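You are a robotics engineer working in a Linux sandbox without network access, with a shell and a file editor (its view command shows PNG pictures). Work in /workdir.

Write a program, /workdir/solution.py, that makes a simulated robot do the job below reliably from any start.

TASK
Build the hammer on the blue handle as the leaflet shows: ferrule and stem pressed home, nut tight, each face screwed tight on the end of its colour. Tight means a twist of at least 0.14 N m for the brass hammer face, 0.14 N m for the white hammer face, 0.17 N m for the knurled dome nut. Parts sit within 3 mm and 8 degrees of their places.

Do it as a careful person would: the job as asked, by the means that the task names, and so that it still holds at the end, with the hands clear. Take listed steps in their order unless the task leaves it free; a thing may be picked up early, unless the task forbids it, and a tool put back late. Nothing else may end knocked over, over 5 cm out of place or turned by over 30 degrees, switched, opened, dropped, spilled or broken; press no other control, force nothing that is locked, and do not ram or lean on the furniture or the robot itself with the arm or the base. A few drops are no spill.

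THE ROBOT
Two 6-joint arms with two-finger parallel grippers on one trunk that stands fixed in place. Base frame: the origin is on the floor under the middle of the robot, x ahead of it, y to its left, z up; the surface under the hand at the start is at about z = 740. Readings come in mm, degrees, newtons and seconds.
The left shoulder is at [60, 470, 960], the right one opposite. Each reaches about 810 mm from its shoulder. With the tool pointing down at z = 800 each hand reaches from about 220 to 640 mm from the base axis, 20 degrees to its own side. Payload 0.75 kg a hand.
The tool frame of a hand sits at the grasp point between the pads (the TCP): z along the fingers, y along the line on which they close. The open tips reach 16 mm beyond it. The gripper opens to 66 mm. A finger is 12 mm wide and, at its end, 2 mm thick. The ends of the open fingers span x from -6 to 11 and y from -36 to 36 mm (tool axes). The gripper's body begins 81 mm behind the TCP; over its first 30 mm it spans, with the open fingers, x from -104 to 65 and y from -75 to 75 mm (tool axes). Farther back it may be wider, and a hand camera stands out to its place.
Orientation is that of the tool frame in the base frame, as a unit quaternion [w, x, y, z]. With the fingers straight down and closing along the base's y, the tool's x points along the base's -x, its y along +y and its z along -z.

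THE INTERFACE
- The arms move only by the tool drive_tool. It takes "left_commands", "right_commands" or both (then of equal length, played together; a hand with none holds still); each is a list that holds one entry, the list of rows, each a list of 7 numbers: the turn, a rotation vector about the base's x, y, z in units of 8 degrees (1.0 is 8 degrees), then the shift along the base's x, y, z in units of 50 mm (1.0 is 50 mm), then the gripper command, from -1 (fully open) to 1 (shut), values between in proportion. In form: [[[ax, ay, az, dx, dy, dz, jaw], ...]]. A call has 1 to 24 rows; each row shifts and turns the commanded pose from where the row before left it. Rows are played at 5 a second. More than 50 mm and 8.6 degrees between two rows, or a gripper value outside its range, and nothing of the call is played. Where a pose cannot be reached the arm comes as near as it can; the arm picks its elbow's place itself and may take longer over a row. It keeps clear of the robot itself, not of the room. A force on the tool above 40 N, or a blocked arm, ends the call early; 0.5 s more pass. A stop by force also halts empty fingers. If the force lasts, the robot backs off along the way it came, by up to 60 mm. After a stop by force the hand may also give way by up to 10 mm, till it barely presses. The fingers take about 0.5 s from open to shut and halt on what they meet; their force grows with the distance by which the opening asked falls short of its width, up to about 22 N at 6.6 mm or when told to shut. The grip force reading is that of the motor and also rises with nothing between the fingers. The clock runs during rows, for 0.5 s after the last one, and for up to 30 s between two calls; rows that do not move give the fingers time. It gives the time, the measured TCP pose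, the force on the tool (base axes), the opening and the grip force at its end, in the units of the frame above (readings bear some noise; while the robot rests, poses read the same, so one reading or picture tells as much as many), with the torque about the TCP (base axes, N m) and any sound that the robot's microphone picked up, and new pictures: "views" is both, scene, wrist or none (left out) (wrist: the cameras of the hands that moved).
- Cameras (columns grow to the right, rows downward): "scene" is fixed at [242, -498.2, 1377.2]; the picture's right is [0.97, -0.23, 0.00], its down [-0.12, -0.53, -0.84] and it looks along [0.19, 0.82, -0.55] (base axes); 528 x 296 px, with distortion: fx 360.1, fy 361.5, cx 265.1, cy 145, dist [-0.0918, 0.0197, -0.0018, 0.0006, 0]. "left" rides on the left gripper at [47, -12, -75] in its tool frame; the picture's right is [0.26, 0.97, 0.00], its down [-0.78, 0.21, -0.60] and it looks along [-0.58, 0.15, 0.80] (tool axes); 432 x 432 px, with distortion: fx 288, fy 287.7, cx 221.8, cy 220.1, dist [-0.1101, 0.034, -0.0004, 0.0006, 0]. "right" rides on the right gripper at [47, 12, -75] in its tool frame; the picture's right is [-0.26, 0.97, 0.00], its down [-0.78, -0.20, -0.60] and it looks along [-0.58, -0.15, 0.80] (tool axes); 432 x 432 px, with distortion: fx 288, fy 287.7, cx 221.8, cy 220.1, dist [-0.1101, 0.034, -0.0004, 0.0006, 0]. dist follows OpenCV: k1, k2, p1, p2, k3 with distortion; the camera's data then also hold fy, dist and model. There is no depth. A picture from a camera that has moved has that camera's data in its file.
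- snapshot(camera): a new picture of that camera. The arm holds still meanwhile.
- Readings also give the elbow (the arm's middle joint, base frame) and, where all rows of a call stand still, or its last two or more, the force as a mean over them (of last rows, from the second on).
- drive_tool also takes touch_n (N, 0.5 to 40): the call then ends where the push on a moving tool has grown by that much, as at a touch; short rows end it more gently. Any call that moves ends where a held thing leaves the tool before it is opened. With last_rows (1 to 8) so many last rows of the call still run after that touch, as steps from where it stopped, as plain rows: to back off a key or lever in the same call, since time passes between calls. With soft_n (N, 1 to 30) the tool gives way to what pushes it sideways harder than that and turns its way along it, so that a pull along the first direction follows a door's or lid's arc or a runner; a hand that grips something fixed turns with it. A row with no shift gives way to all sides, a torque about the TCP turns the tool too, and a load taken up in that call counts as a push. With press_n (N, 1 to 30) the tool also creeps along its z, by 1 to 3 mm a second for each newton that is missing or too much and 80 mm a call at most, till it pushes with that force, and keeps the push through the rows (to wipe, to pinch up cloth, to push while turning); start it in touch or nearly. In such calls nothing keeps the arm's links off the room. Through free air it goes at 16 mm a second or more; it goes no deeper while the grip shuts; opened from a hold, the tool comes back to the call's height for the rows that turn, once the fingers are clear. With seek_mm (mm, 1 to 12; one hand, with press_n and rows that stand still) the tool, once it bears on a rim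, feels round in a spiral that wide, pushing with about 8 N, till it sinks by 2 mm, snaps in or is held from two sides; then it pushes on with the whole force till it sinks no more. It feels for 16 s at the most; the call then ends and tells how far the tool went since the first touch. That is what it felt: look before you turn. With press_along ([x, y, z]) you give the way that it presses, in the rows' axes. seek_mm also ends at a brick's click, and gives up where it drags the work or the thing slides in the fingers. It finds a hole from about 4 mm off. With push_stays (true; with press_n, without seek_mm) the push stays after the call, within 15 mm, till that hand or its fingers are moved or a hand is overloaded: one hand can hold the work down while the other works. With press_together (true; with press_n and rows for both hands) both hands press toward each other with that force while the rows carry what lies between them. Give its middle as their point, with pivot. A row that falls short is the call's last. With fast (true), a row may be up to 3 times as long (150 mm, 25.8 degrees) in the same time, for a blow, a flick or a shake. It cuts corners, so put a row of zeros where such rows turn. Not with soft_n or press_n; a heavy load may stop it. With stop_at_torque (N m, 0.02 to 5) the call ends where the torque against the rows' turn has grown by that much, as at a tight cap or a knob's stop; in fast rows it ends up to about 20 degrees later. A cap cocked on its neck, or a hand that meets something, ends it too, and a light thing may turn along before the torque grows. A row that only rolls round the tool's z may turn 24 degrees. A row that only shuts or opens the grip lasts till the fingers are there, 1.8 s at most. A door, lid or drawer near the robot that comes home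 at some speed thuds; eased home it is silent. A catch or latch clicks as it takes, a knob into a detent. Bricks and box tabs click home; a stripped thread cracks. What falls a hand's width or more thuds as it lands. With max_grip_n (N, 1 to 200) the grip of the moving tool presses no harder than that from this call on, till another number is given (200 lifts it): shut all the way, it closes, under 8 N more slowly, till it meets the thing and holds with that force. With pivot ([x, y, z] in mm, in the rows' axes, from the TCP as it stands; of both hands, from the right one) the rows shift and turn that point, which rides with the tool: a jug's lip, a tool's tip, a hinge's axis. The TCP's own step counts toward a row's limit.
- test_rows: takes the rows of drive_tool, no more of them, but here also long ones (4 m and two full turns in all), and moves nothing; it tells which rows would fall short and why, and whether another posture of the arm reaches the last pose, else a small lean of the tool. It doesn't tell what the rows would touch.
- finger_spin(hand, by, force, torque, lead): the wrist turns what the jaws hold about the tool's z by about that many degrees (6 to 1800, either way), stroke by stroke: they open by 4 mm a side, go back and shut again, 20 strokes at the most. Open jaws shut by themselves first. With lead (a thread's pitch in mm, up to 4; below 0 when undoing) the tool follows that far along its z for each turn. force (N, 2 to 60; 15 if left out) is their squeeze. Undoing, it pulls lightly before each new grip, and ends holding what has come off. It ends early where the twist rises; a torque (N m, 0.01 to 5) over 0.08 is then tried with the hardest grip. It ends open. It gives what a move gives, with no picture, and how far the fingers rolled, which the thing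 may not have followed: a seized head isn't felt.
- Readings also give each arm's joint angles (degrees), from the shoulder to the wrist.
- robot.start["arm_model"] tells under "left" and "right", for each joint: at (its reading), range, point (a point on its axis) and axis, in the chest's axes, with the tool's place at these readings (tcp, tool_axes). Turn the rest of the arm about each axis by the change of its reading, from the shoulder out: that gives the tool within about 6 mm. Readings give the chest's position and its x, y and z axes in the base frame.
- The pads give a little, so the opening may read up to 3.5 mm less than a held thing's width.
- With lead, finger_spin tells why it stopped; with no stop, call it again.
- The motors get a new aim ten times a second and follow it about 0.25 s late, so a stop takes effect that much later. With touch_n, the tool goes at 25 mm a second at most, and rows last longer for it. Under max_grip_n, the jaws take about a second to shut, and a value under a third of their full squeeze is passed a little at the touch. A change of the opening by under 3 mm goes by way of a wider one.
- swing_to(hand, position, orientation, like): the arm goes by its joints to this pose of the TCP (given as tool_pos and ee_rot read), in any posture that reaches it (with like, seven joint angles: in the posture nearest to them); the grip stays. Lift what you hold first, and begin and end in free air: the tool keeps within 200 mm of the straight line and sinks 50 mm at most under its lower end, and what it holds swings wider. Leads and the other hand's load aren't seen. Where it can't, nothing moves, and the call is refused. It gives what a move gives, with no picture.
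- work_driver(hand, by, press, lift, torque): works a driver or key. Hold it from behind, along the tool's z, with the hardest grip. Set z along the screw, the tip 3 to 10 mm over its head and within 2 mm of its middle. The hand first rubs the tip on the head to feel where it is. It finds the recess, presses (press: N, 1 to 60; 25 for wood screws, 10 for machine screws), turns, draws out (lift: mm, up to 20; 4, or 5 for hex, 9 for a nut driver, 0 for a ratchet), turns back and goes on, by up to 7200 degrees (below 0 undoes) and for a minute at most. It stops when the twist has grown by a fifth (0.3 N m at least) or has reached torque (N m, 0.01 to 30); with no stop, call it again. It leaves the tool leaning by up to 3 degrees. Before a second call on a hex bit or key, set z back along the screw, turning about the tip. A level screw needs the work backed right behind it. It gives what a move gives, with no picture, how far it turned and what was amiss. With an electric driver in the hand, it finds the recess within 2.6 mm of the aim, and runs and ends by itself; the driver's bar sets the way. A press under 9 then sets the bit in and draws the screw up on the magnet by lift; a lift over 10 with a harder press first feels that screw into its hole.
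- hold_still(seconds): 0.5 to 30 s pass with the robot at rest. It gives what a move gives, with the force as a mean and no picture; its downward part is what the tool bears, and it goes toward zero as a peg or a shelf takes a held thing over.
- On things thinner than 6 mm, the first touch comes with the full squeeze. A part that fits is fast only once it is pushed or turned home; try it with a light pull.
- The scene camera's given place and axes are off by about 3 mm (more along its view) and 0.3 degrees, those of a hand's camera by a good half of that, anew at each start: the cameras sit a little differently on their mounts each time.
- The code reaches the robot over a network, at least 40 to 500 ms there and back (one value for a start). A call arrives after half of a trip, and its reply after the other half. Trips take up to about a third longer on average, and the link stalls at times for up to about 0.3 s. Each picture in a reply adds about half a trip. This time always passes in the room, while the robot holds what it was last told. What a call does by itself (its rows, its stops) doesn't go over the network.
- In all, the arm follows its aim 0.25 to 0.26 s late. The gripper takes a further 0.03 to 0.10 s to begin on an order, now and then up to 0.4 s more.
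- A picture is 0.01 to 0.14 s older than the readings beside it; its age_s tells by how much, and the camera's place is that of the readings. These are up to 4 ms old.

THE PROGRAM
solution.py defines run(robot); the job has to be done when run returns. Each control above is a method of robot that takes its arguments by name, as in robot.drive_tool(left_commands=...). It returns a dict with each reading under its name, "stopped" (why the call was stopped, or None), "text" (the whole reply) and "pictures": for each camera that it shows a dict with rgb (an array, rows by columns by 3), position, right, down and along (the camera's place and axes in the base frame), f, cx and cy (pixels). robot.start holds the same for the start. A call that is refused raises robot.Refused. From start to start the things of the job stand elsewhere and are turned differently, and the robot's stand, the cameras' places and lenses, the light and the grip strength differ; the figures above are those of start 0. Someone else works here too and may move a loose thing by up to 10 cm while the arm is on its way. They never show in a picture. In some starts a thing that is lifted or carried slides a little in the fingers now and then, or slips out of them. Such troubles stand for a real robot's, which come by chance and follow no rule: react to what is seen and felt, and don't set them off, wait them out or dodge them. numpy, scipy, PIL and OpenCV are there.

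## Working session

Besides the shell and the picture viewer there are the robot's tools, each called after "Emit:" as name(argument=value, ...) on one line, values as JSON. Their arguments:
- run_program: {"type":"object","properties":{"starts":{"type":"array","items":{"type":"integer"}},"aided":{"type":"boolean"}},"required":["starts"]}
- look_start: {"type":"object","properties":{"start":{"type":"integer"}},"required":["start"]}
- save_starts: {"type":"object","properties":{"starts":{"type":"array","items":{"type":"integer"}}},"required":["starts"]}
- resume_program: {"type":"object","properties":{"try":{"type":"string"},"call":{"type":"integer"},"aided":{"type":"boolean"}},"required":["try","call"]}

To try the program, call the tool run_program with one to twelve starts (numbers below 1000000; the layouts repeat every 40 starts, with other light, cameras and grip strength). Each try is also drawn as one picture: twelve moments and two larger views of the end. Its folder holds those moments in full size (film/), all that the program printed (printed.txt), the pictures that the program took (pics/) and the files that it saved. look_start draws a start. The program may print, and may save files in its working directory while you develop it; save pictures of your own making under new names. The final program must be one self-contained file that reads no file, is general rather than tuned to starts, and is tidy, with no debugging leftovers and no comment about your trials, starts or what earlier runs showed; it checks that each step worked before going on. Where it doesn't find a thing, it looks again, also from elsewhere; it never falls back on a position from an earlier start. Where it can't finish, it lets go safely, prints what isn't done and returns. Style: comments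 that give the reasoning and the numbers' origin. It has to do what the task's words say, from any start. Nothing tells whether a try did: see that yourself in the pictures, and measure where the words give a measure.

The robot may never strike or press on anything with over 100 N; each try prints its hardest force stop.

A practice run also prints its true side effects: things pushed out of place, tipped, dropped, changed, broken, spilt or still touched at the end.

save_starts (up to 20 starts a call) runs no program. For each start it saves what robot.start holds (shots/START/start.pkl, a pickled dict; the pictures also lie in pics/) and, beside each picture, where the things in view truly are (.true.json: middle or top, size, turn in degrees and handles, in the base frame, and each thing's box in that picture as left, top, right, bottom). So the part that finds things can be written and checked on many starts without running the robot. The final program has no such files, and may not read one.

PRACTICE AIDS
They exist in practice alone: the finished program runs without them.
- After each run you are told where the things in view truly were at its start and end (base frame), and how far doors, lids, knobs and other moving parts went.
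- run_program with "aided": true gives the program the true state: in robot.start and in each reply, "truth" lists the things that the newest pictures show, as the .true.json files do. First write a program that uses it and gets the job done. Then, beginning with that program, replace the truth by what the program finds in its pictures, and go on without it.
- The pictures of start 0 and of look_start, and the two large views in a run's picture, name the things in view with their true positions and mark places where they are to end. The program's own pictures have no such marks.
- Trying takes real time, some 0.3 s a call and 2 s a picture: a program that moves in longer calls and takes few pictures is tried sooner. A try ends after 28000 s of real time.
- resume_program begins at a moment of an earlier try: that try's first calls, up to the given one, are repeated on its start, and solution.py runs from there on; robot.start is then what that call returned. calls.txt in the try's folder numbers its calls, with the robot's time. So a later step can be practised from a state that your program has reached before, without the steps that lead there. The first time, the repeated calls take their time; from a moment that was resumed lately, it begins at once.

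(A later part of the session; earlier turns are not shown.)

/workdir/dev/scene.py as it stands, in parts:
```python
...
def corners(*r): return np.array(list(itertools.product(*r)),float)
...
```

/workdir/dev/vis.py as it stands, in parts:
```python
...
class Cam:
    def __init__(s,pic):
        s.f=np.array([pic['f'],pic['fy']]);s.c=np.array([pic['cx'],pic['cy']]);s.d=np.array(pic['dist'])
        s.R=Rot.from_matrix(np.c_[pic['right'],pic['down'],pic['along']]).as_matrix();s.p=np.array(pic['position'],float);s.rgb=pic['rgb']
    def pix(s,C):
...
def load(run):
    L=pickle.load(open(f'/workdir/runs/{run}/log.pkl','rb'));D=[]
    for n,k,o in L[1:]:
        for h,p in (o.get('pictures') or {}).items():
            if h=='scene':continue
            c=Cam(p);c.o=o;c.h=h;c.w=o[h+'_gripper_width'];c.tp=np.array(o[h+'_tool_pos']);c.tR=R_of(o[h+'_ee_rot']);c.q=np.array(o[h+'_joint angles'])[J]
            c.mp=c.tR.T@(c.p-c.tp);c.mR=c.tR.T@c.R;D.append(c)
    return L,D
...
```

```bash
cd /workdir
mkdir -p src; cat > build.py <<'E'
import sys,glob
parts=[open(f).read().strip('\n') for f in sorted(glob.glob('/workdir/src/*.py'))]
lib='\n\n\n'.join(parts)+'\n'
open('/workdir/dev/lib.py','w').write(lib)
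if len(sys.argv)>1 and sys.argv[1]=='lib': sys.exit()
extra=''.join('\n\n'+open(f).read() for f in (['/workdir/dev/harness.py']+sys.argv[1:] if len(sys.argv)>1 else []))
compile(lib+extra,'solution.py','exec')
open('/workdir/solution.py','w').write(lib+extra)
E
cat > src/a_geometry.py <<'E'
"""Builds the leaflet's hammer on the blue handle.

Lengths are in mm, angles in degrees, poses are 4x4 matrices. All work is planned in the bench
frame: origin where the handle's axis meets the top of the parts board, x toward the leaflet, z up.
"""
import itertools
from functools import cached_property, lru_cache

import cv2
import numpy as np
from numpy.linalg import inv, norm
from scipy.spatial import ConvexHull
from scipy.spatial.transform import Rotation


class Trouble(Exception):
    """A step did not work; the message says what was seen or felt."""


# ------------------------------------------------------------------------------------ geometry

X, Y, Z = np.eye(3)


def unit(vector):
    return vector / (norm(vector, axis=-1, keepdims=True) + 1e-12)


def angle(a, b):
    return np.degrees(np.arccos(np.clip(np.sum(unit(a) * unit(b), axis=-1), -1, 1)))


def grid(*axes):
    return np.array(list(itertools.product(*axes)), float)


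def pose(rotation, position):
    rotation, position = np.asarray(rotation, float), np.asarray(position, float)
    out = np.zeros(np.broadcast_shapes(rotation.shape[:-2], position.shape[:-1]) + (4, 4))
    out[..., :3, :3], out[..., :3, 3], out[..., 3, 3] = rotation, position, 1
    return out


def shift(vector):
    return pose(np.eye(3), vector)


def turn(axis, degrees=1.0):
    """The turn about an axis through the origin; an array of angles gives an array of poses."""
    vector = np.radians(np.asarray(degrees, float)[..., None] * axis)
    matrix = Rotation.from_rotvec(vector.reshape(-1, 3)).as_matrix()
    return pose(matrix.reshape(vector.shape[:-1] + (3, 3)), np.zeros(3))


def twist(six):
    """The pose made of a shift (first three numbers) and a rotation vector (last three)."""
    six = np.asarray(six, float)
    return shift(six[..., :3]) @ turn(six[..., 3:])


def untwist(poses):
    vector = Rotation.from_matrix(poses[..., :3, :3].reshape(-1, 3, 3)).as_rotvec(degrees=True)
    return np.concatenate([poses[..., :3, 3], vector.reshape(poses.shape[:-2] + (3,))], axis=-1)


def frame(origin, z, x_hint=None):
    """A pose with the given z axis, whose x axis is as near to the hint as can be."""
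    z = unit(np.asarray(z, float))
    if x_hint is None:
        x_hint = X if abs(z[0]) < 0.9 else Y
    y = unit(np.cross(z, x_hint))
    return pose(np.stack(np.broadcast_arrays(np.cross(y, z), y, z), axis=-1), origin)


def apply(poses, points):
    """Moves a point or a list of points by a pose, or by each of an array of poses."""
    points = np.asarray(points, float)
    moved = np.atleast_2d(points) @ np.swapaxes(poses[..., :3, :3], -1, -2) + poses[..., None, :3, 3]
    return moved[..., 0, :] if points.ndim == 1 else moved


def between(start, end, fractions):
    """Poses on the straight way from one pose to another."""
    return start @ twist(np.asarray(fractions)[..., None] * untwist(inv(start) @ end))


class Solid:
    """A convex body, kept as the planes of its faces."""

    def __init__(self, corners):
        self.corners = np.asarray(corners, float)
        self.planes = np.unique(ConvexHull(self.corners).equations.round(5), axis=0)

    @classmethod
    def box(cls, xs, ys, zs):
        return cls(grid(xs, ys, zs))

    @classmethod
    def cylinder(cls, radius, zs, x=0.0, y=0.0):
        around = np.radians(np.arange(0, 360, 30))
        return cls([(x + radius * np.cos(a), y + radius * np.sin(a), z) for a in around for z in zs])

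    def moved(self, by):
        other = object.__new__(Solid)
        other.corners, other.planes = apply(by, self.corners), self.planes @ inv(by)
        return other

    def distance(self, points):
        """Negative inside; outside it never overrates the gap."""
        return (points @ self.planes[:, :3].T + self.planes[:, 3]).max(axis=-1)

    def hides(self, eye, points, grow=0.0):
        """Which of the sight lines from the eye to the points pass through the body."""
        start = self.planes[:, :3] @ eye + self.planes[:, 3] - grow
        slope = (points - eye) @ self.planes[:, :3].T
        crossing = -start / np.where(abs(slope) < 1e-9, 1e-9, slope)
        enters = np.where(slope <= -1e-9, crossing, 0).max(axis=-1)
        leaves = np.where(slope > -1e-9, crossing, 1).min(axis=-1)
        return np.maximum(enters, 0) < np.minimum(leaves, 1)

    def skin(self, spacing):
        """Points about that far apart all over the surface, the corners among them."""
        points = [self.corners]
        for a, b, c in self.corners[ConvexHull(self.corners).simplices]:
            n = int(2 * max(norm(b - a), norm(c - a), norm(c - b)) / spacing) + 1
            i, j = np.triu_indices(n + 1)
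            points.append(a + np.outer(i, b - a) / n + np.outer(n - j, c - a) / n)
        points = np.concatenate(points)
        first = np.unique(np.floor(points / spacing), axis=0, return_index=True)[1]
        return points[np.union1d(first, np.arange(len(self.corners)))]
E
cat > src/b_shapes.py <<'E'
# -------------------------------------------------------------------------------------- shapes
# Sizes not given by the task were measured by fitting these shapes to calibrated hand pictures.
# A shape's outline(eye) gives the edge points seen from there, their directions (the shape lies
# to the left of them in the picture) and, for each, the colour channel that rises outward.

ANY, BRIGHTER, BLUER, GREENER, REDDER = range(5)

TABLE_Z, MAT_Z = -14.0, -12.0
BOARD = (-135, 115), (-230, 230), (-10.5, 0)
MAT = (-155, 300), (-250.2, 250.2), (TABLE_Z, MAT_Z)
LIP = (107, 115), (-230, 230), (0, 21.6)
BLOCK = (-40.15, 40.15), (-50.15, 50.15), (0, 36.3)
HANDLE_TOP = 153.0


def line(a, b, count, trim=0.0):
    a, b = np.array(a, float), np.array(b, float)
    along = trim + (1 - 2 * trim) * (np.arange(count) + 0.5) / count
    return a + np.outer(along, b - a), np.tile(unit(b - a), (count, 1))


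def circle(radius, z, count):
    around = 2 * np.pi * np.arange(count) / count
    cos, sin = np.cos(around), np.sin(around)
    return np.c_[radius * cos, radius * sin, np.full(count, z)], np.c_[-sin, cos, 0 * cos]


def box_outline(box, eye, counts):
    """The edges of a box between a face that looks at the eye and one that does not."""
    pieces = [(np.zeros((0, 3)), np.zeros((0, 3)))]
    for k, high_i, high_j in itertools.product(range(3), (0, 1), (0, 1)):
        i, j = (k + 1) % 3, (k + 2) % 3
        sees_i = (eye[i] > box[i][high_i]) == high_i
        sees_j = (eye[j] > box[j][high_j]) == high_j
        if counts[k] and sees_i != sees_j:
            ends = np.zeros((2, 3))
            ends[:, i], ends[:, j], ends[:, k] = box[i][high_i], box[j][high_j], box[k]
            pieces.append(line(*(ends if (high_i == high_j) == sees_i else ends[::-1]), counts[k]))
    return joined(pieces)


def joined(pieces):
    return tuple(np.concatenate(column) for column in zip(*pieces))


def chosen(points, directions, keep, channel):
    return points[keep], directions[keep], np.full(len(points), channel)[keep]


class Bench:
    """What stands fast: mat, parts board, steel block and handle. The cameras locate by it."""
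    board, lip, block = Solid.box(*BOARD), Solid.box(*LIP), Solid.box(*BLOCK)
    handle = Solid.cylinder(15, (36, 141))
    neck = Solid.cylinder(11, (141, HANDLE_TOP))

    @classmethod
    def outline(cls, eye):
        def clear(points, *solids):
            return ~np.any([s.hides(eye, points, 3) for s in solids + (cls.handle, cls.neck)], axis=0)

        pieces = []
        p, d = box_outline(BOARD, eye, (24, 40, 0))
        pieces.append(chosen(p, d, clear(p, cls.block) & (p[:, 0] < 100), BLUER))
        p, d = box_outline(LIP, eye, (0, 40, 0))
        pieces.append(chosen(p, d, clear(p, cls.block) & (p[:, 2] > 5) & (p[:, 0] > 110), BLUER))
        p, d = box_outline(MAT, eye, (20, 20, 0))
        pieces.append(chosen(p, d, clear(p, cls.block, cls.board) & (p[:, 0] < 120), GREENER))
        p, d = box_outline(BLOCK, eye, (12, 14, 5))
        pieces.append(chosen(p, d, clear(p), BRIGHTER))
        return joined(pieces)

    @staticmethod
    def height(points):
        """The level of board, mat or table under these points."""
        def over(box):
            return np.all([(box[k][0] < points[..., k]) & (points[..., k] < box[k][1]) for k in (0, 1)], axis=0)
        return np.where(over(BOARD), 0.0, np.where(over(MAT), MAT_Z, TABLE_Z))


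class Hand:
    """The gripper at one opening, in the tool frame. A finger's y counts from its pad."""
    TIP = 16.1
    PAD_X = 3.5  # the middle of the fingertip
    BLADE = [(8.6, -0.3, TIP), (-1.2, -0.3, TIP), (8.6, 2.4, TIP), (-1.2, 2.4, TIP), (19.5, 5, -38),
             (19.5, 26, -38), (-21, 26, -38), *grid((-30, 19.5), (7.6, 26), (-62,))]
    KNUCKLE = [(x, y, z) for x, z in ((19, -38), (25, -44), (27, -50), (25, -57), (19, -61)) for y in (5.5, 26)]
    SLIDER = grid((-28, 20), (7.3, 30), (-60, -85))
    RAIL = Solid.box((-30, 30), (-75, 75), (-115, -81))
    CAMERA = Solid.box((30, 66), (-26, 26), (-100, -68))
    BRACKET = Solid.box((-108, -45), (-36, 36), (-165, -100))
    MOTOR = Solid.box((-45, 32), (-36, 36), (-225, -115))

    def __init__(self, opening):
        self.opening = opening
        self.fingers = [Solid((np.array(piece) + Y * opening / 2) * (1, side, 1))
                        for piece in (self.BLADE, self.KNUCKLE, self.SLIDER) for side in (1, -1)]
        self.solids = self.fingers + [self.RAIL, self.CAMERA, self.BRACKET, self.MOTOR]

    @staticmethod
    @lru_cache(maxsize=None)
    def at(opening):
        return Hand(opening)

    def outline(self, eye):
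        p, d = joined([line((19.4, 26.05, -38), (8.55, 2.44, self.TIP), 24, 0.06),
                       line((8.55, -0.27, self.TIP), (-1.15, -0.27, self.TIP), 8, 0.16),
                       line((-1.15, -0.27, self.TIP), (-27.8, 7.3, -56), 24, 0.02)])
        p, mirror = p + Y * self.opening / 2, np.array([1, -1, 1])
        return chosen(np.r_[p, p * mirror], np.r_[d, -d * mirror], slice(None), BRIGHTER)
E
cat > src/c_vision.py <<'E'
# -------------------------------------------------------------------------------------- vision

class View:
    """One picture, the pose of its camera, and the solids that may stand in the way."""

    def __init__(self, picture):
        self.rgb = np.asarray(picture["rgb"])
        self.focal = np.array([picture["f"], picture.get("fy", picture["f"])])
        self.centre = np.array([picture["cx"], picture["cy"]])
        self.distortion = np.array(picture.get("dist", np.zeros(5)), float)
        self.pose = frame(picture["position"], picture["along"], picture["right"])
        self.size = np.array(self.rgb.shape[1::-1])
        self.screens = []

    @property
    def eye(self):
        return self.pose[:3, 3]

    def pixels(self, local):
        """Pixels of points in the camera's frame; far outside the picture for those behind it."""
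        x, y = np.moveaxis(local[..., :2] / np.maximum(local[..., 2:], 1e-3), -1, 0).clip(-3, 3)
        k1, k2, p1, p2, k3 = self.distortion
        r2 = np.minimum(x * x + y * y, 1.6)
        gain = 1 + r2 * (k1 + r2 * (k2 + r2 * k3))
        return self.centre + self.focal * np.stack([x * gain + 2 * p1 * x * y + p2 * (r2 + 2 * x * x),
                                                    y * gain + 2 * p2 * x * y + p1 * (r2 + 2 * y * y)], axis=-1)

    def project(self, points):
        return self.pixels((points - self.eye) @ self.pose[:3, :3])

    def rays(self, pixels):
        matrix = np.r_[np.c_[np.diag(self.focal), self.centre], [Z]]
        flat = cv2.undistortPoints(pixels.reshape(-1, 1, 2).astype(float), matrix, self.distortion)[:, 0]
        return unit(np.c_[flat, np.ones(len(flat))] @ self.pose[:3, :3].T).reshape(pixels.shape[:-1] + (3,))

    def sees(self, points, screens=()):
        pixels = self.project(points)
        seen = np.all((pixels > 4) & (pixels < self.size - 5), axis=-1)
        for solid in (*self.screens, *screens):
            seen[seen] = ~solid.hides(self.eye, points[seen], 0.8)
        return seen

    def normals(self, points, directions):
        along = unit(self.project(points + 0.1 * directions) - self.project(points))
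        return np.stack([-along[..., 1], along[..., 0]], axis=-1)

    @cached_property
    def light(self):
        """The picture with its gamma undone: only there does blur leave an edge in its place."""
        return ((self.rgb / 255.0) ** 2.2).astype(np.float32)

    @cached_property
    def channels(self):
        """Log brightness and log colour ratios, whose steps do not depend on light or colour cast."""
        red, green, blue = np.moveaxis(np.log(cv2.GaussianBlur(self.rgb.astype(np.float32), (0, 0), 0.7) + 12), 2, 0)
        return {BRIGHTER: (red + green) / 2, BLUER: 2 * (blue - red),
                GREENER: 3 * green - 1.5 * (red + blue), REDDER: red - blue}

    def edges(self, pixels, normals, channels, reach):
        """How far along each normal the best edge within reach lies, and its strength (0 to 1)."""
        offset, strength = np.zeros(len(pixels)), np.zeros(len(pixels))
        for channel in np.unique(channels):
            these = channels == channel
            at, normal, span, rough, sure = pixels[these], normals[these], reach, 0.0, 1.0
            if channel != ANY:
                step = profile_steps(self.channels[channel], at, normal, reach)[0][..., 0]
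                rough, sure = best_peak(step, step / 0.1, reach)
                at, span = at + normal * rough[:, None], 2
            step, level = profile_steps(self.light, at, normal, span)
            step = norm(step, axis=2)
            # Grain grows with the root of the light; 0.08 is some five times what it gives.
            fine, clear = best_peak(step, step / (np.sqrt(level.mean(axis=2)) + 0.05) / 0.08, span)
            offset[these], strength[these] = rough + fine, np.sqrt(sure * clear) if channel != ANY else clear
        return offset, strength


def sample(image, pixels):
    """The picture's values at a two-dimensional array of pixels."""
    pixels = pixels.astype(np.float32)
    values = cv2.remap(image, pixels[..., 0], pixels[..., 1], cv2.INTER_LINEAR, borderMode=cv2.BORDER_REPLICATE)
    return np.atleast_3d(values)


def profile_steps(image, pixels, normals, reach):
    """The change per pixel and the level along each normal, at half pixels, over 3 pixels' width."""
    line_pixels = pixels[:, None] + np.arange(-reach - 1, reach + 1.1, 0.5)[:, None] * normals[:, None]
    aside = np.stack([-normals[:, 1], normals[:, 0]], axis=1)[:, None]
    profile = sum(sample(image, line_pixels + k * aside) for k in (-1, 0, 1)) / 3
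    return profile[:, 2:] - profile[:, :-2], profile[:, 1:-1]


def best_peak(step, strength, reach):
    places = np.arange(-reach, reach + 0.1, 0.5)
    before, here, after = step[:, :-2], step[:, 1:-1], step[:, 2:]
    strength = np.where((here >= before) & (here > after), strength[:, 1:-1].clip(0, 2), 0)
    pick = np.arange(len(step)), (strength * np.exp(-(places / reach) ** 2)).argmax(axis=1)
    bend = np.minimum(before[pick] - 2 * here[pick] + after[pick], -1e-9)
    return places[pick[1]] + (0.25 * (before[pick] - after[pick]) / bend).clip(-1, 1), strength[pick].clip(0, 1)


class Fit:
    """Moves a shape till its outline lies on the edges in the views.

    The move is a twist about the pivot, whose covariance is known beforehand. After the fit,
    pose is the shape's, move the twist, information what the pictures alone say about it,
    count the number of outline points in sight, and support the share of them on an edge.
    """
    NOISE = 0.5  # px; twice the scatter of single edge points, as neighbours share their errors

    def __init__(self, shape, start, views, covariance, reaches, pivot=None, screens=()):
        pivot = start if pivot is None else pivot
        prior = inv(covariance)
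        self.move, self.pose = np.zeros(6), start
        for reach in reaches:
            moved_pivot = pivot @ shift(self.move[:3])
            slopes, offsets, strengths = joined([self.measure(shape, v, moved_pivot, reach, screens) for v in views])
            step, scale = np.zeros(6), max(reach / 4, 0.5)
            for _ in range(4):
                miss = offsets - slopes @ step
                weights = strengths / (1 + (miss / scale) ** 2) / max(self.NOISE, scale) ** 2
                self.information = slopes.T @ (slopes * weights[:, None])
                step = np.linalg.solve(self.information + prior, slopes.T @ (weights * offsets) - prior @ self.move)
            self.move = np.r_[self.move[:3] + step[:3], untwist(turn(step[3:]) @ turn(self.move[3:]))[3:]]
            self.pose = pivot @ twist(self.move) @ inv(pivot) @ start
        self.count = len(offsets)
        self.support = np.sum(strengths * np.exp(-(offsets - slopes @ step) ** 2 / 2)) / max(self.count, 1)
        self.covariance = inv(self.information + prior)

    def measure(self, shape, view, pivot, reach, screens):
        """For each outline point in sight: its pixel shift per unit of twist, and the edge near it."""
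        points, directions, channels = shape.outline(apply(inv(self.pose), view.eye))
        points, directions = apply(self.pose, points), directions @ self.pose[:3, :3].T
        seen = view.sees(points, screens)
        if not seen.any():
            return np.zeros((0, 6)), np.zeros(0), np.zeros(0)
        points = points[seen]
        pixels, normals = view.project(points), view.normals(points, directions[seen])
        nudged = apply(pivot @ NUDGES @ inv(pivot), points)
        slopes = np.sum((view.project(nudged) - pixels) * normals, axis=2).T / NUDGE
        return (slopes, *view.edges(pixels, normals, channels[seen], reach))


NUDGE = 0.01
NUDGES = twist(NUDGE * np.eye(6))


def spread(mm, degrees):
    """The covariance of a pose that may be that far off; each is one number or three."""
    return np.diag(np.r_[np.broadcast_to(mm, 3), np.broadcast_to(degrees, 3)] ** 2.0)


def best_camera(view, cameras, blur):
    """Of many poses of the camera, the one from which the bench's outline best matches the picture."""
    slopes = np.zeros((len(view.channels) + 1, *(view.size[::-1] + 2), 2), np.float32)
    for channel, image in view.channels.items():
        slope = np.dstack([cv2.Sobel(image, -1, 1, 0), cv2.Sobel(image, -1, 0, 1)]) / 8
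        size = norm(slope, axis=2, keepdims=True)
        slopes[channel, 1:-1, 1:-1] = cv2.GaussianBlur(slope * size / (size ** 2 + 0.01), (0, 0), blur)
    points, directions, channels = Bench.outline(cameras[:, :3, 3].mean(axis=0))
    scores = []
    for some in np.array_split(inv(cameras), len(cameras) // 1000 + 1):
        pixels = view.pixels(apply(some, points))
        along = unit(view.pixels(apply(some, points + directions)) - pixels)
        u, v = np.moveaxis(np.clip(np.rint(pixels).astype(int) + 1, 0, view.size + 1), -1, 0)
        slope = slopes[channels, v, u]
        scores.append(np.sum(slope[..., 1] * along[..., 0] - slope[..., 0] * along[..., 1], axis=1))
    return cameras[np.concatenate(scores).argmax()]


def find_bench(view, table_height):
    """The bench's pose in the frame of the view's camera pose, with the fit that proves it."""
    middle, camera = np.array([450.0, 0.0, 0.0]), view.pose
    # First all that the arms can reach, then the neighbourhood of the best match.
    for span, step, blur in (((250, 350, 30), (12, 12, 5), 3), ((12, 12, 5), (3, 3, 1), 1.5)):
        places = middle + grid(*[np.arange(-a, a + 1, b) for a, b in zip(span, step)])
        benches = shift(places * (1, 1, 0) + Z * (table_height - TABLE_Z)) @ turn(Z, places[:, 2])
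        bench = camera @ inv(best_camera(view, inv(benches) @ camera, blur))
        middle = untwist(bench)[[0, 1, 5]]
    return Fit(Bench, bench, [view], spread((10, 10, 3), (0.3, 0.3, 2)), (4, 3, 2))
E
python3 build.py lib; cd dev; cat > t.py <<'E'
from lib import *
import pickle,json,time
np.set_printoptions(precision=1,suppress=True)
t0=time.time();o=[]
for s in range(40):
    d=pickle.load(open(f'../shots/{s}/start.pkl','rb'))
    H=[t['centre'] for t in json.load(open(f'../shots/{s}/pics/000_scene.true.json'))['things'] if 'handle' in t['name']][0]
    f=find_bench(View(d['pictures']['scene']),740)
    o.append(f"{s}:{(untwist(f.pose)-[H[0],H[1],754,0,0,0])[[0,1,2,5]]} {f.support:.2f}")
print('; '.join(o),time.time()-t0)
E
python3 t.py
```

```text
0:[ 3.5 -1.1 -0.2  0. ] 0.82; 1:[ 0.5 12.5 -3.1  1.5] 0.66; 2:[ 0.5 -5.3 -5.5 -0.2] 0.85; 3:[ 1.  -0.8 -2.3  0.3] 0.67; 4:[-2.1  3.1 -4.   0. ] 0.71; 5:[ 4.1  0.1 -7.7  0.1] 0.79; 6:[ 2.5 -2.9 -3.   0. ] 0.80; 7:[ 7.  -4.1 -9.1 -0.1] 0.73; 8:[ 4.5 -2.8 -8.  -0.2] 0.73; 9:[6.  6.2 2.8 0.1] 0.90; 10:[-1.5  3.1 -9.4  0.3] 0.65; 11:[ 1.5 -2.8 -4.3  0.1] 0.76; 12:[-3.  -0.3  3.5  0.3] 0.76; 13:[-1.8  0.5 -9.4 -0.2] 0.70; 14:[ 0.2 -0.6 -4.7 -0. ] 0.88; 15:[  4.1   5.  -12.4   0.1] 0.90; 16:[-0.5 -2.4  2.2 -0.1] 0.81; 17:[ 0.   4.4 -7.7  0.2] 0.89; 18:[ 4.2 -8.   2.4 -1.1] 0.75; 19:[ 7.4  8.  -6.5 -1.8] 0.64; 20:[-1.3  0.  -6.5 -0.4] 0.71; 21:[0.1 8.  2.1 0.4] 0.67; 22:[ 4.1 -4.3 -2.2  0. ] 0.65; 23:[ 0.2  2.7 -1.1 -0.2] 0.70; 24:[ 3.1 -3.9 -1.6 -0.2] 0.74; 25:[ 3.5 12.8 -5.4  0.3] 0.84; 26:[0.9 0.3 1.5 0.1] 0.59; 27:[6.2 1.5 0.  0.1] 0.88; 28:[ 0.   5.3 -6.8  0.3] 0.66; 29:[ 6.7 -1.4  3.4  0.2] 0.61; 30:[ 4.6 -3.   0.7  0.2] 0.67; 31:[ 0.2 -7.9 -6.1  0.1] 0.80; 32:[-3.3 18.2 -1.1  0.9] 0.64; 33:[ 1.8  2.4 -4.  -0.3] 0.79; 34:[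 1.7  9.2 -3.   0.1] 0.78; 35:[ 4.3  4.3 -3.9  0. ] 0.92; 36:[11.5 -3.7 -8.  -0.3] 0.72; 37:[13.9 -1.2 -6.  -0.2] 0.73; 38:[ 4.7  1.5 -1.9 -0.2] 0.72; 39:[ 4.   9.8 -3.5  0. ] 0.89 52.69136047363281
```

```bash
cd /workdir && ls -la . src dev runs && cat build.py
```

```text
.:
total 60
drwxr-xr-x  9 agent agent 4096 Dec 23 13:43 .
drwxr-xr-x 22 root  root  4096 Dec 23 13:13 ..
-rw-r--r--  1 agent agent  432 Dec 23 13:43 build.py
drwxr-xr-x  2 agent agent 4096 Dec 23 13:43 dev
-rw-r--r--  1 agent agent  798 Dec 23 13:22 mont.py
drwxr-xr-x  2 agent agent 4096 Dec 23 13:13 pics
drwxr-xr-x 10 agent agent 4096 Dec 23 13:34 runs
drwxr-xr-x 42 agent agent 4096 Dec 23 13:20 shots
-rw-r--r--  1 agent agent 4430 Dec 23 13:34 solution.py
drwxr-xr-x  2 agent agent 4096 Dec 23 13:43 src
drwxr-xr-x  3 agent agent 4096 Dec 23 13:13 start0
-rw-r--r--  1 agent agent 1923 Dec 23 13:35 t.py
drwxr-xr-x  2 agent agent 4096 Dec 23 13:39 v

dev:
total 618664
drwxr-xr-x 2 agent agent      4096 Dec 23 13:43 .
drwxr-xr-x 9 agent agent      4096 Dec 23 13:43 ..
-rw-r--r-- 1 agent agent      2017 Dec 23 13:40 ba.py
-rw-r--r-- 1 agent agent 316711780 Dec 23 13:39 cal.pkl
-rw-r--r-- 1 agent agent 316715027 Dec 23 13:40 cal2.pkl
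-rw-r--r-- 1 agent agent      1124 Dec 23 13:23 e1.py
-rw-r--r-- 1 agent agent      2037 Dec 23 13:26 e2.py
-rw-r--r-- 1 agent agent       442 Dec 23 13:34 e3.py
-rw-r--r-- 1 agent agent      2707 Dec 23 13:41 em.py
-rw-r--r-- 1 agent agent      1788 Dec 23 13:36 fing.py
-rw-r--r-- 1 agent agent      3988 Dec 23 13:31 kin.py
-rw-r--r-- 1 agent agent     19786 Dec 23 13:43 lib.py
-rw-r--r-- 1 agent agent      6843 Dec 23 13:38 scene.py
-rw-r--r-- 1 agent agent       486 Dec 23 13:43 t.py
-rw-r--r-- 1 agent agent      2324 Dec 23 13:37 vis.py

runs:
total 40
drwxr-xr-x 10 agent agent 4096 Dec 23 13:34 .
drwxr-xr-x  9 agent agent 4096 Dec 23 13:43 ..
drwxr-xr-x  4 agent agent 4096 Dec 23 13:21 003_start0
drwxr-xr-x  4 agent agent 4096 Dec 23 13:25 004_start0
drwxr-xr-x  4 agent agent 4096 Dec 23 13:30 005_start0
drwxr-xr-x  4 agent agent 4096 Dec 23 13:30 005_start13
drwxr-xr-x  4 agent agent 4096 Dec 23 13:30 005_start15
drwxr-xr-x  4 agent agent 4096 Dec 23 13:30 005_start2
drwxr-xr-x  4 agent agent 4096 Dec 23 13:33 006_start2
drwxr-xr-x  4 agent agent 4096 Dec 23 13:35 007_start0

src:
total 36
drwxr-xr-x 2 agent agent 4096 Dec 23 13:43 .
drwxr-xr-x 9 agent agent 4096 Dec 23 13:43 ..
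-rw-r--r-- 1 agent agent 4950 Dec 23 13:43 a_geometry.py
-rw-r--r-- 1 agent agent 5027 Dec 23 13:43 b_shapes.py
-rw-r--r-- 1 agent agent 9805 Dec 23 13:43 c_vision.py
import sys,glob
parts=[open(f).read().strip('\n') for f in sorted(glob.glob('/workdir/src/*.py'))]
lib='\n\n\n'.join(parts)+'\n'
open('/workdir/dev/lib.py','w').write(lib)
if len(sys.argv)>1 and sys.argv[1]=='lib': sys.exit()
extra=''.join('\n\n'+open(f).read() for f in (['/workdir/dev/harness.py']+sys.argv[1:] if len(sys.argv)>1 else []))
compile(lib+extra,'solution.py','exec')
open('/workdir/solution.py','w').write(lib+extra)
```

```bash
cd /workdir && cat src/a_geometry.py src/b_shapes.py
```

```text
"""Builds the leaflet's hammer on the blue handle.

Lengths are in mm, angles in degrees, poses are 4x4 matrices. All work is planned in the bench
frame: origin where the handle's axis meets the top of the parts board, x toward the leaflet, z up.
"""
import itertools
from functools import cached_property, lru_cache

import cv2
import numpy as np
from numpy.linalg import inv, norm
from scipy.spatial import ConvexHull
from scipy.spatial.transform import Rotation


class Trouble(Exception):
    """A step did not work; the message says what was seen or felt."""


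# ------------------------------------------------------------------------------------ geometry

X, Y, Z = np.eye(3)


def unit(vector):
    return vector / (norm(vector, axis=-1, keepdims=True) + 1e-12)


def angle(a, b):
    return np.degrees(np.arccos(np.clip(np.sum(unit(a) * unit(b), axis=-1), -1, 1)))


def grid(*axes):
    return np.array(list(itertools.product(*axes)), float)


def pose(rotation, position):
    rotation, position = np.asarray(rotation, float), np.asarray(position, float)
    out = np.zeros(np.broadcast_shapes(rotation.shape[:-2], position.shape[:-1]) + (4, 4))
    out[..., :3, :3], out[..., :3, 3], out[..., 3, 3] = rotation, position, 1
    return out


def shift(vector):
    return pose(np.eye(3), vector)


def turn(axis, degrees=1.0):
    """The turn about an axis through the origin; an array of angles gives an array of poses."""
    vector = np.radians(np.asarray(degrees, float)[..., None] * axis)
    matrix = Rotation.from_rotvec(vector.reshape(-1, 3)).as_matrix()
    return pose(matrix.reshape(vector.shape[:-1] + (3, 3)), np.zeros(3))


def twist(six):
    """The pose made of a shift (first three numbers) and a rotation vector (last three)."""
    six = np.asarray(six, float)
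    return shift(six[..., :3]) @ turn(six[..., 3:])


def untwist(poses):
    vector = Rotation.from_matrix(poses[..., :3, :3].reshape(-1, 3, 3)).as_rotvec(degrees=True)
    return np.concatenate([poses[..., :3, 3], vector.reshape(poses.shape[:-2] + (3,))], axis=-1)


def frame(origin, z, x_hint=None):
    """A pose with the given z axis, whose x axis is as near to the hint as can be."""
    z = unit(np.asarray(z, float))
    if x_hint is None:
        x_hint = X if abs(z[0]) < 0.9 else Y
    y = unit(np.cross(z, x_hint))
    return pose(np.stack(np.broadcast_arrays(np.cross(y, z), y, z), axis=-1), origin)


def apply(poses, points):
    """Moves a point or a list of points by a pose, or by each of an array of poses."""
    points = np.asarray(points, float)
    moved = np.atleast_2d(points) @ np.swapaxes(poses[..., :3, :3], -1, -2) + poses[..., None, :3, 3]
    return moved[..., 0, :] if points.ndim == 1 else moved


def between(start, end, fractions):
    """Poses on the straight way from one pose to another."""
    return start @ twist(np.asarray(fractions)[..., None] * untwist(inv(start) @ end))


class Solid:
    """A convex body, kept as the planes of its faces."""

    def __init__(self, corners):
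        self.corners = np.asarray(corners, float)
        self.planes = np.unique(ConvexHull(self.corners).equations.round(5), axis=0)

    @classmethod
    def box(cls, xs, ys, zs):
        return cls(grid(xs, ys, zs))

    @classmethod
    def cylinder(cls, radius, zs, x=0.0, y=0.0):
        around = np.radians(np.arange(0, 360, 30))
        return cls([(x + radius * np.cos(a), y + radius * np.sin(a), z) for a in around for z in zs])

    def moved(self, by):
        other = object.__new__(Solid)
        other.corners, other.planes = apply(by, self.corners), self.planes @ inv(by)
        return other

    def distance(self, points):
        """Negative inside; outside it never overrates the gap."""
        return (points @ self.planes[:, :3].T + self.planes[:, 3]).max(axis=-1)

    def hides(self, eye, points, grow=0.0):
        """Which of the sight lines from the eye to the points pass through the body."""
        start = self.planes[:, :3] @ eye + self.planes[:, 3] - grow
        slope = (points - eye) @ self.planes[:, :3].T
        crossing = -start / np.where(abs(slope) < 1e-9, 1e-9, slope)
        enters = np.where(slope <= -1e-9, crossing, 0).max(axis=-1)
        leaves = np.where(slope > -1e-9, crossing, 1).min(axis=-1)
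        return np.maximum(enters, 0) < np.minimum(leaves, 1)

    def skin(self, spacing):
        """Points about that far apart all over the surface, the corners among them."""
        points = [self.corners]
        for a, b, c in self.corners[ConvexHull(self.corners).simplices]:
            n = int(2 * max(norm(b - a), norm(c - a), norm(c - b)) / spacing) + 1
            i, j = np.triu_indices(n + 1)
            points.append(a + np.outer(i, b - a) / n + np.outer(n - j, c - a) / n)
        points = np.concatenate(points)
        first = np.unique(np.floor(points / spacing), axis=0, return_index=True)[1]
        return points[np.union1d(first, np.arange(len(self.corners)))]
# -------------------------------------------------------------------------------------- shapes
# Sizes not given by the task were measured by fitting these shapes to calibrated hand pictures.
# A shape's outline(eye) gives the edge points seen from there, their directions (the shape lies
# to the left of them in the picture) and, for each, the colour channel that rises outward.

ANY, BRIGHTER, BLUER, GREENER, REDDER = range(5)

TABLE_Z, MAT_Z = -14.0, -12.0
BOARD = (-135, 115), (-230, 230), (-10.5, 0)
MAT = (-155, 300), (-250.2, 250.2), (TABLE_Z, MAT_Z)
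LIP = (107, 115), (-230, 230), (0, 21.6)
BLOCK = (-40.15, 40.15), (-50.15, 50.15), (0, 36.3)
HANDLE_TOP = 153.0


def line(a, b, count, trim=0.0):
    a, b = np.array(a, float), np.array(b, float)
    along = trim + (1 - 2 * trim) * (np.arange(count) + 0.5) / count
    return a + np.outer(along, b - a), np.tile(unit(b - a), (count, 1))


def circle(radius, z, count):
    around = 2 * np.pi * np.arange(count) / count
    cos, sin = np.cos(around), np.sin(around)
    return np.c_[radius * cos, radius * sin, np.full(count, z)], np.c_[-sin, cos, 0 * cos]


def box_outline(box, eye, counts):
    """The edges of a box between a face that looks at the eye and one that does not."""
    pieces = [(np.zeros((0, 3)), np.zeros((0, 3)))]
    for k, high_i, high_j in itertools.product(range(3), (0, 1), (0, 1)):
        i, j = (k + 1) % 3, (k + 2) % 3
        sees_i = (eye[i] > box[i][high_i]) == high_i
        sees_j = (eye[j] > box[j][high_j]) == high_j
        if counts[k] and sees_i != sees_j:
            ends = np.zeros((2, 3))
            ends[:, i], ends[:, j], ends[:, k] = box[i][high_i], box[j][high_j], box[k]
            pieces.append(line(*(ends if (high_i == high_j) == sees_i else ends[::-1]), counts[k]))
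    return joined(pieces)


def joined(pieces):
    return tuple(np.concatenate(column) for column in zip(*pieces))


def chosen(points, directions, keep, channel):
    return points[keep], directions[keep], np.full(len(points), channel)[keep]


class Bench:
    """What stands fast: mat, parts board, steel block and handle. The cameras locate by it."""
    board, lip, block = Solid.box(*BOARD), Solid.box(*LIP), Solid.box(*BLOCK)
    handle = Solid.cylinder(15, (36, 141))
    neck = Solid.cylinder(11, (141, HANDLE_TOP))

    @classmethod
    def outline(cls, eye):
        def clear(points, *solids):
            return ~np.any([s.hides(eye, points, 3) for s in solids + (cls.handle, cls.neck)], axis=0)

        pieces = []
        p, d = box_outline(BOARD, eye, (24, 40, 0))
        pieces.append(chosen(p, d, clear(p, cls.block) & (p[:, 0] < 100), BLUER))
        p, d = box_outline(LIP, eye, (0, 40, 0))
        pieces.append(chosen(p, d, clear(p, cls.block) & (p[:, 2] > 5) & (p[:, 0] > 110), BLUER))
        p, d = box_outline(MAT, eye, (20, 20, 0))
        pieces.append(chosen(p, d, clear(p, cls.block, cls.board) & (p[:, 0] < 120), GREENER))
        p, d = box_outline(BLOCK, eye, (12, 14, 5))
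        pieces.append(chosen(p, d, clear(p), BRIGHTER))
        return joined(pieces)

    @staticmethod
    def height(points):
        """The level of board, mat or table under these points."""
        def over(box):
            return np.all([(box[k][0] < points[..., k]) & (points[..., k] < box[k][1]) for k in (0, 1)], axis=0)
        return np.where(over(BOARD), 0.0, np.where(over(MAT), MAT_Z, TABLE_Z))


class Hand:
    """The gripper at one opening, in the tool frame. A finger's y counts from its pad."""
    TIP = 16.1
    PAD_X = 3.5  # the middle of the fingertip
    BLADE = [(8.6, -0.3, TIP), (-1.2, -0.3, TIP), (8.6, 2.4, TIP), (-1.2, 2.4, TIP), (19.5, 5, -38),
             (19.5, 26, -38), (-21, 26, -38), *grid((-30, 19.5), (7.6, 26), (-62,))]
    KNUCKLE = [(x, y, z) for x, z in ((19, -38), (25, -44), (27, -50), (25, -57), (19, -61)) for y in (5.5, 26)]
    SLIDER = grid((-28, 20), (7.3, 30), (-60, -85))
    RAIL = Solid.box((-30, 30), (-75, 75), (-115, -81))
    CAMERA = Solid.box((30, 66), (-26, 26), (-100, -68))
    BRACKET = Solid.box((-108, -45), (-36, 36), (-165, -100))
    MOTOR = Solid.box((-45, 32), (-36, 36), (-225, -115))

    def __init__(self, opening):
        self.opening = opening
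        self.fingers = [Solid((np.array(piece) + Y * opening / 2) * (1, side, 1))
                        for piece in (self.BLADE, self.KNUCKLE, self.SLIDER) for side in (1, -1)]
        self.solids = self.fingers + [self.RAIL, self.CAMERA, self.BRACKET, self.MOTOR]

    @staticmethod
    @lru_cache(maxsize=None)
    def at(opening):
        return Hand(opening)

    def outline(self, eye):
        p, d = joined([line((19.4, 26.05, -38), (8.55, 2.44, self.TIP), 24, 0.06),
                       line((8.55, -0.27, self.TIP), (-1.15, -0.27, self.TIP), 8, 0.16),
                       line((-1.15, -0.27, self.TIP), (-27.8, 7.3, -56), 24, 0.02)])
        p, mirror = p + Y * self.opening / 2, np.array([1, -1, 1])
        return chosen(np.r_[p, p * mirror], np.r_[d, -d * mirror], slice(None), BRIGHTER)
```

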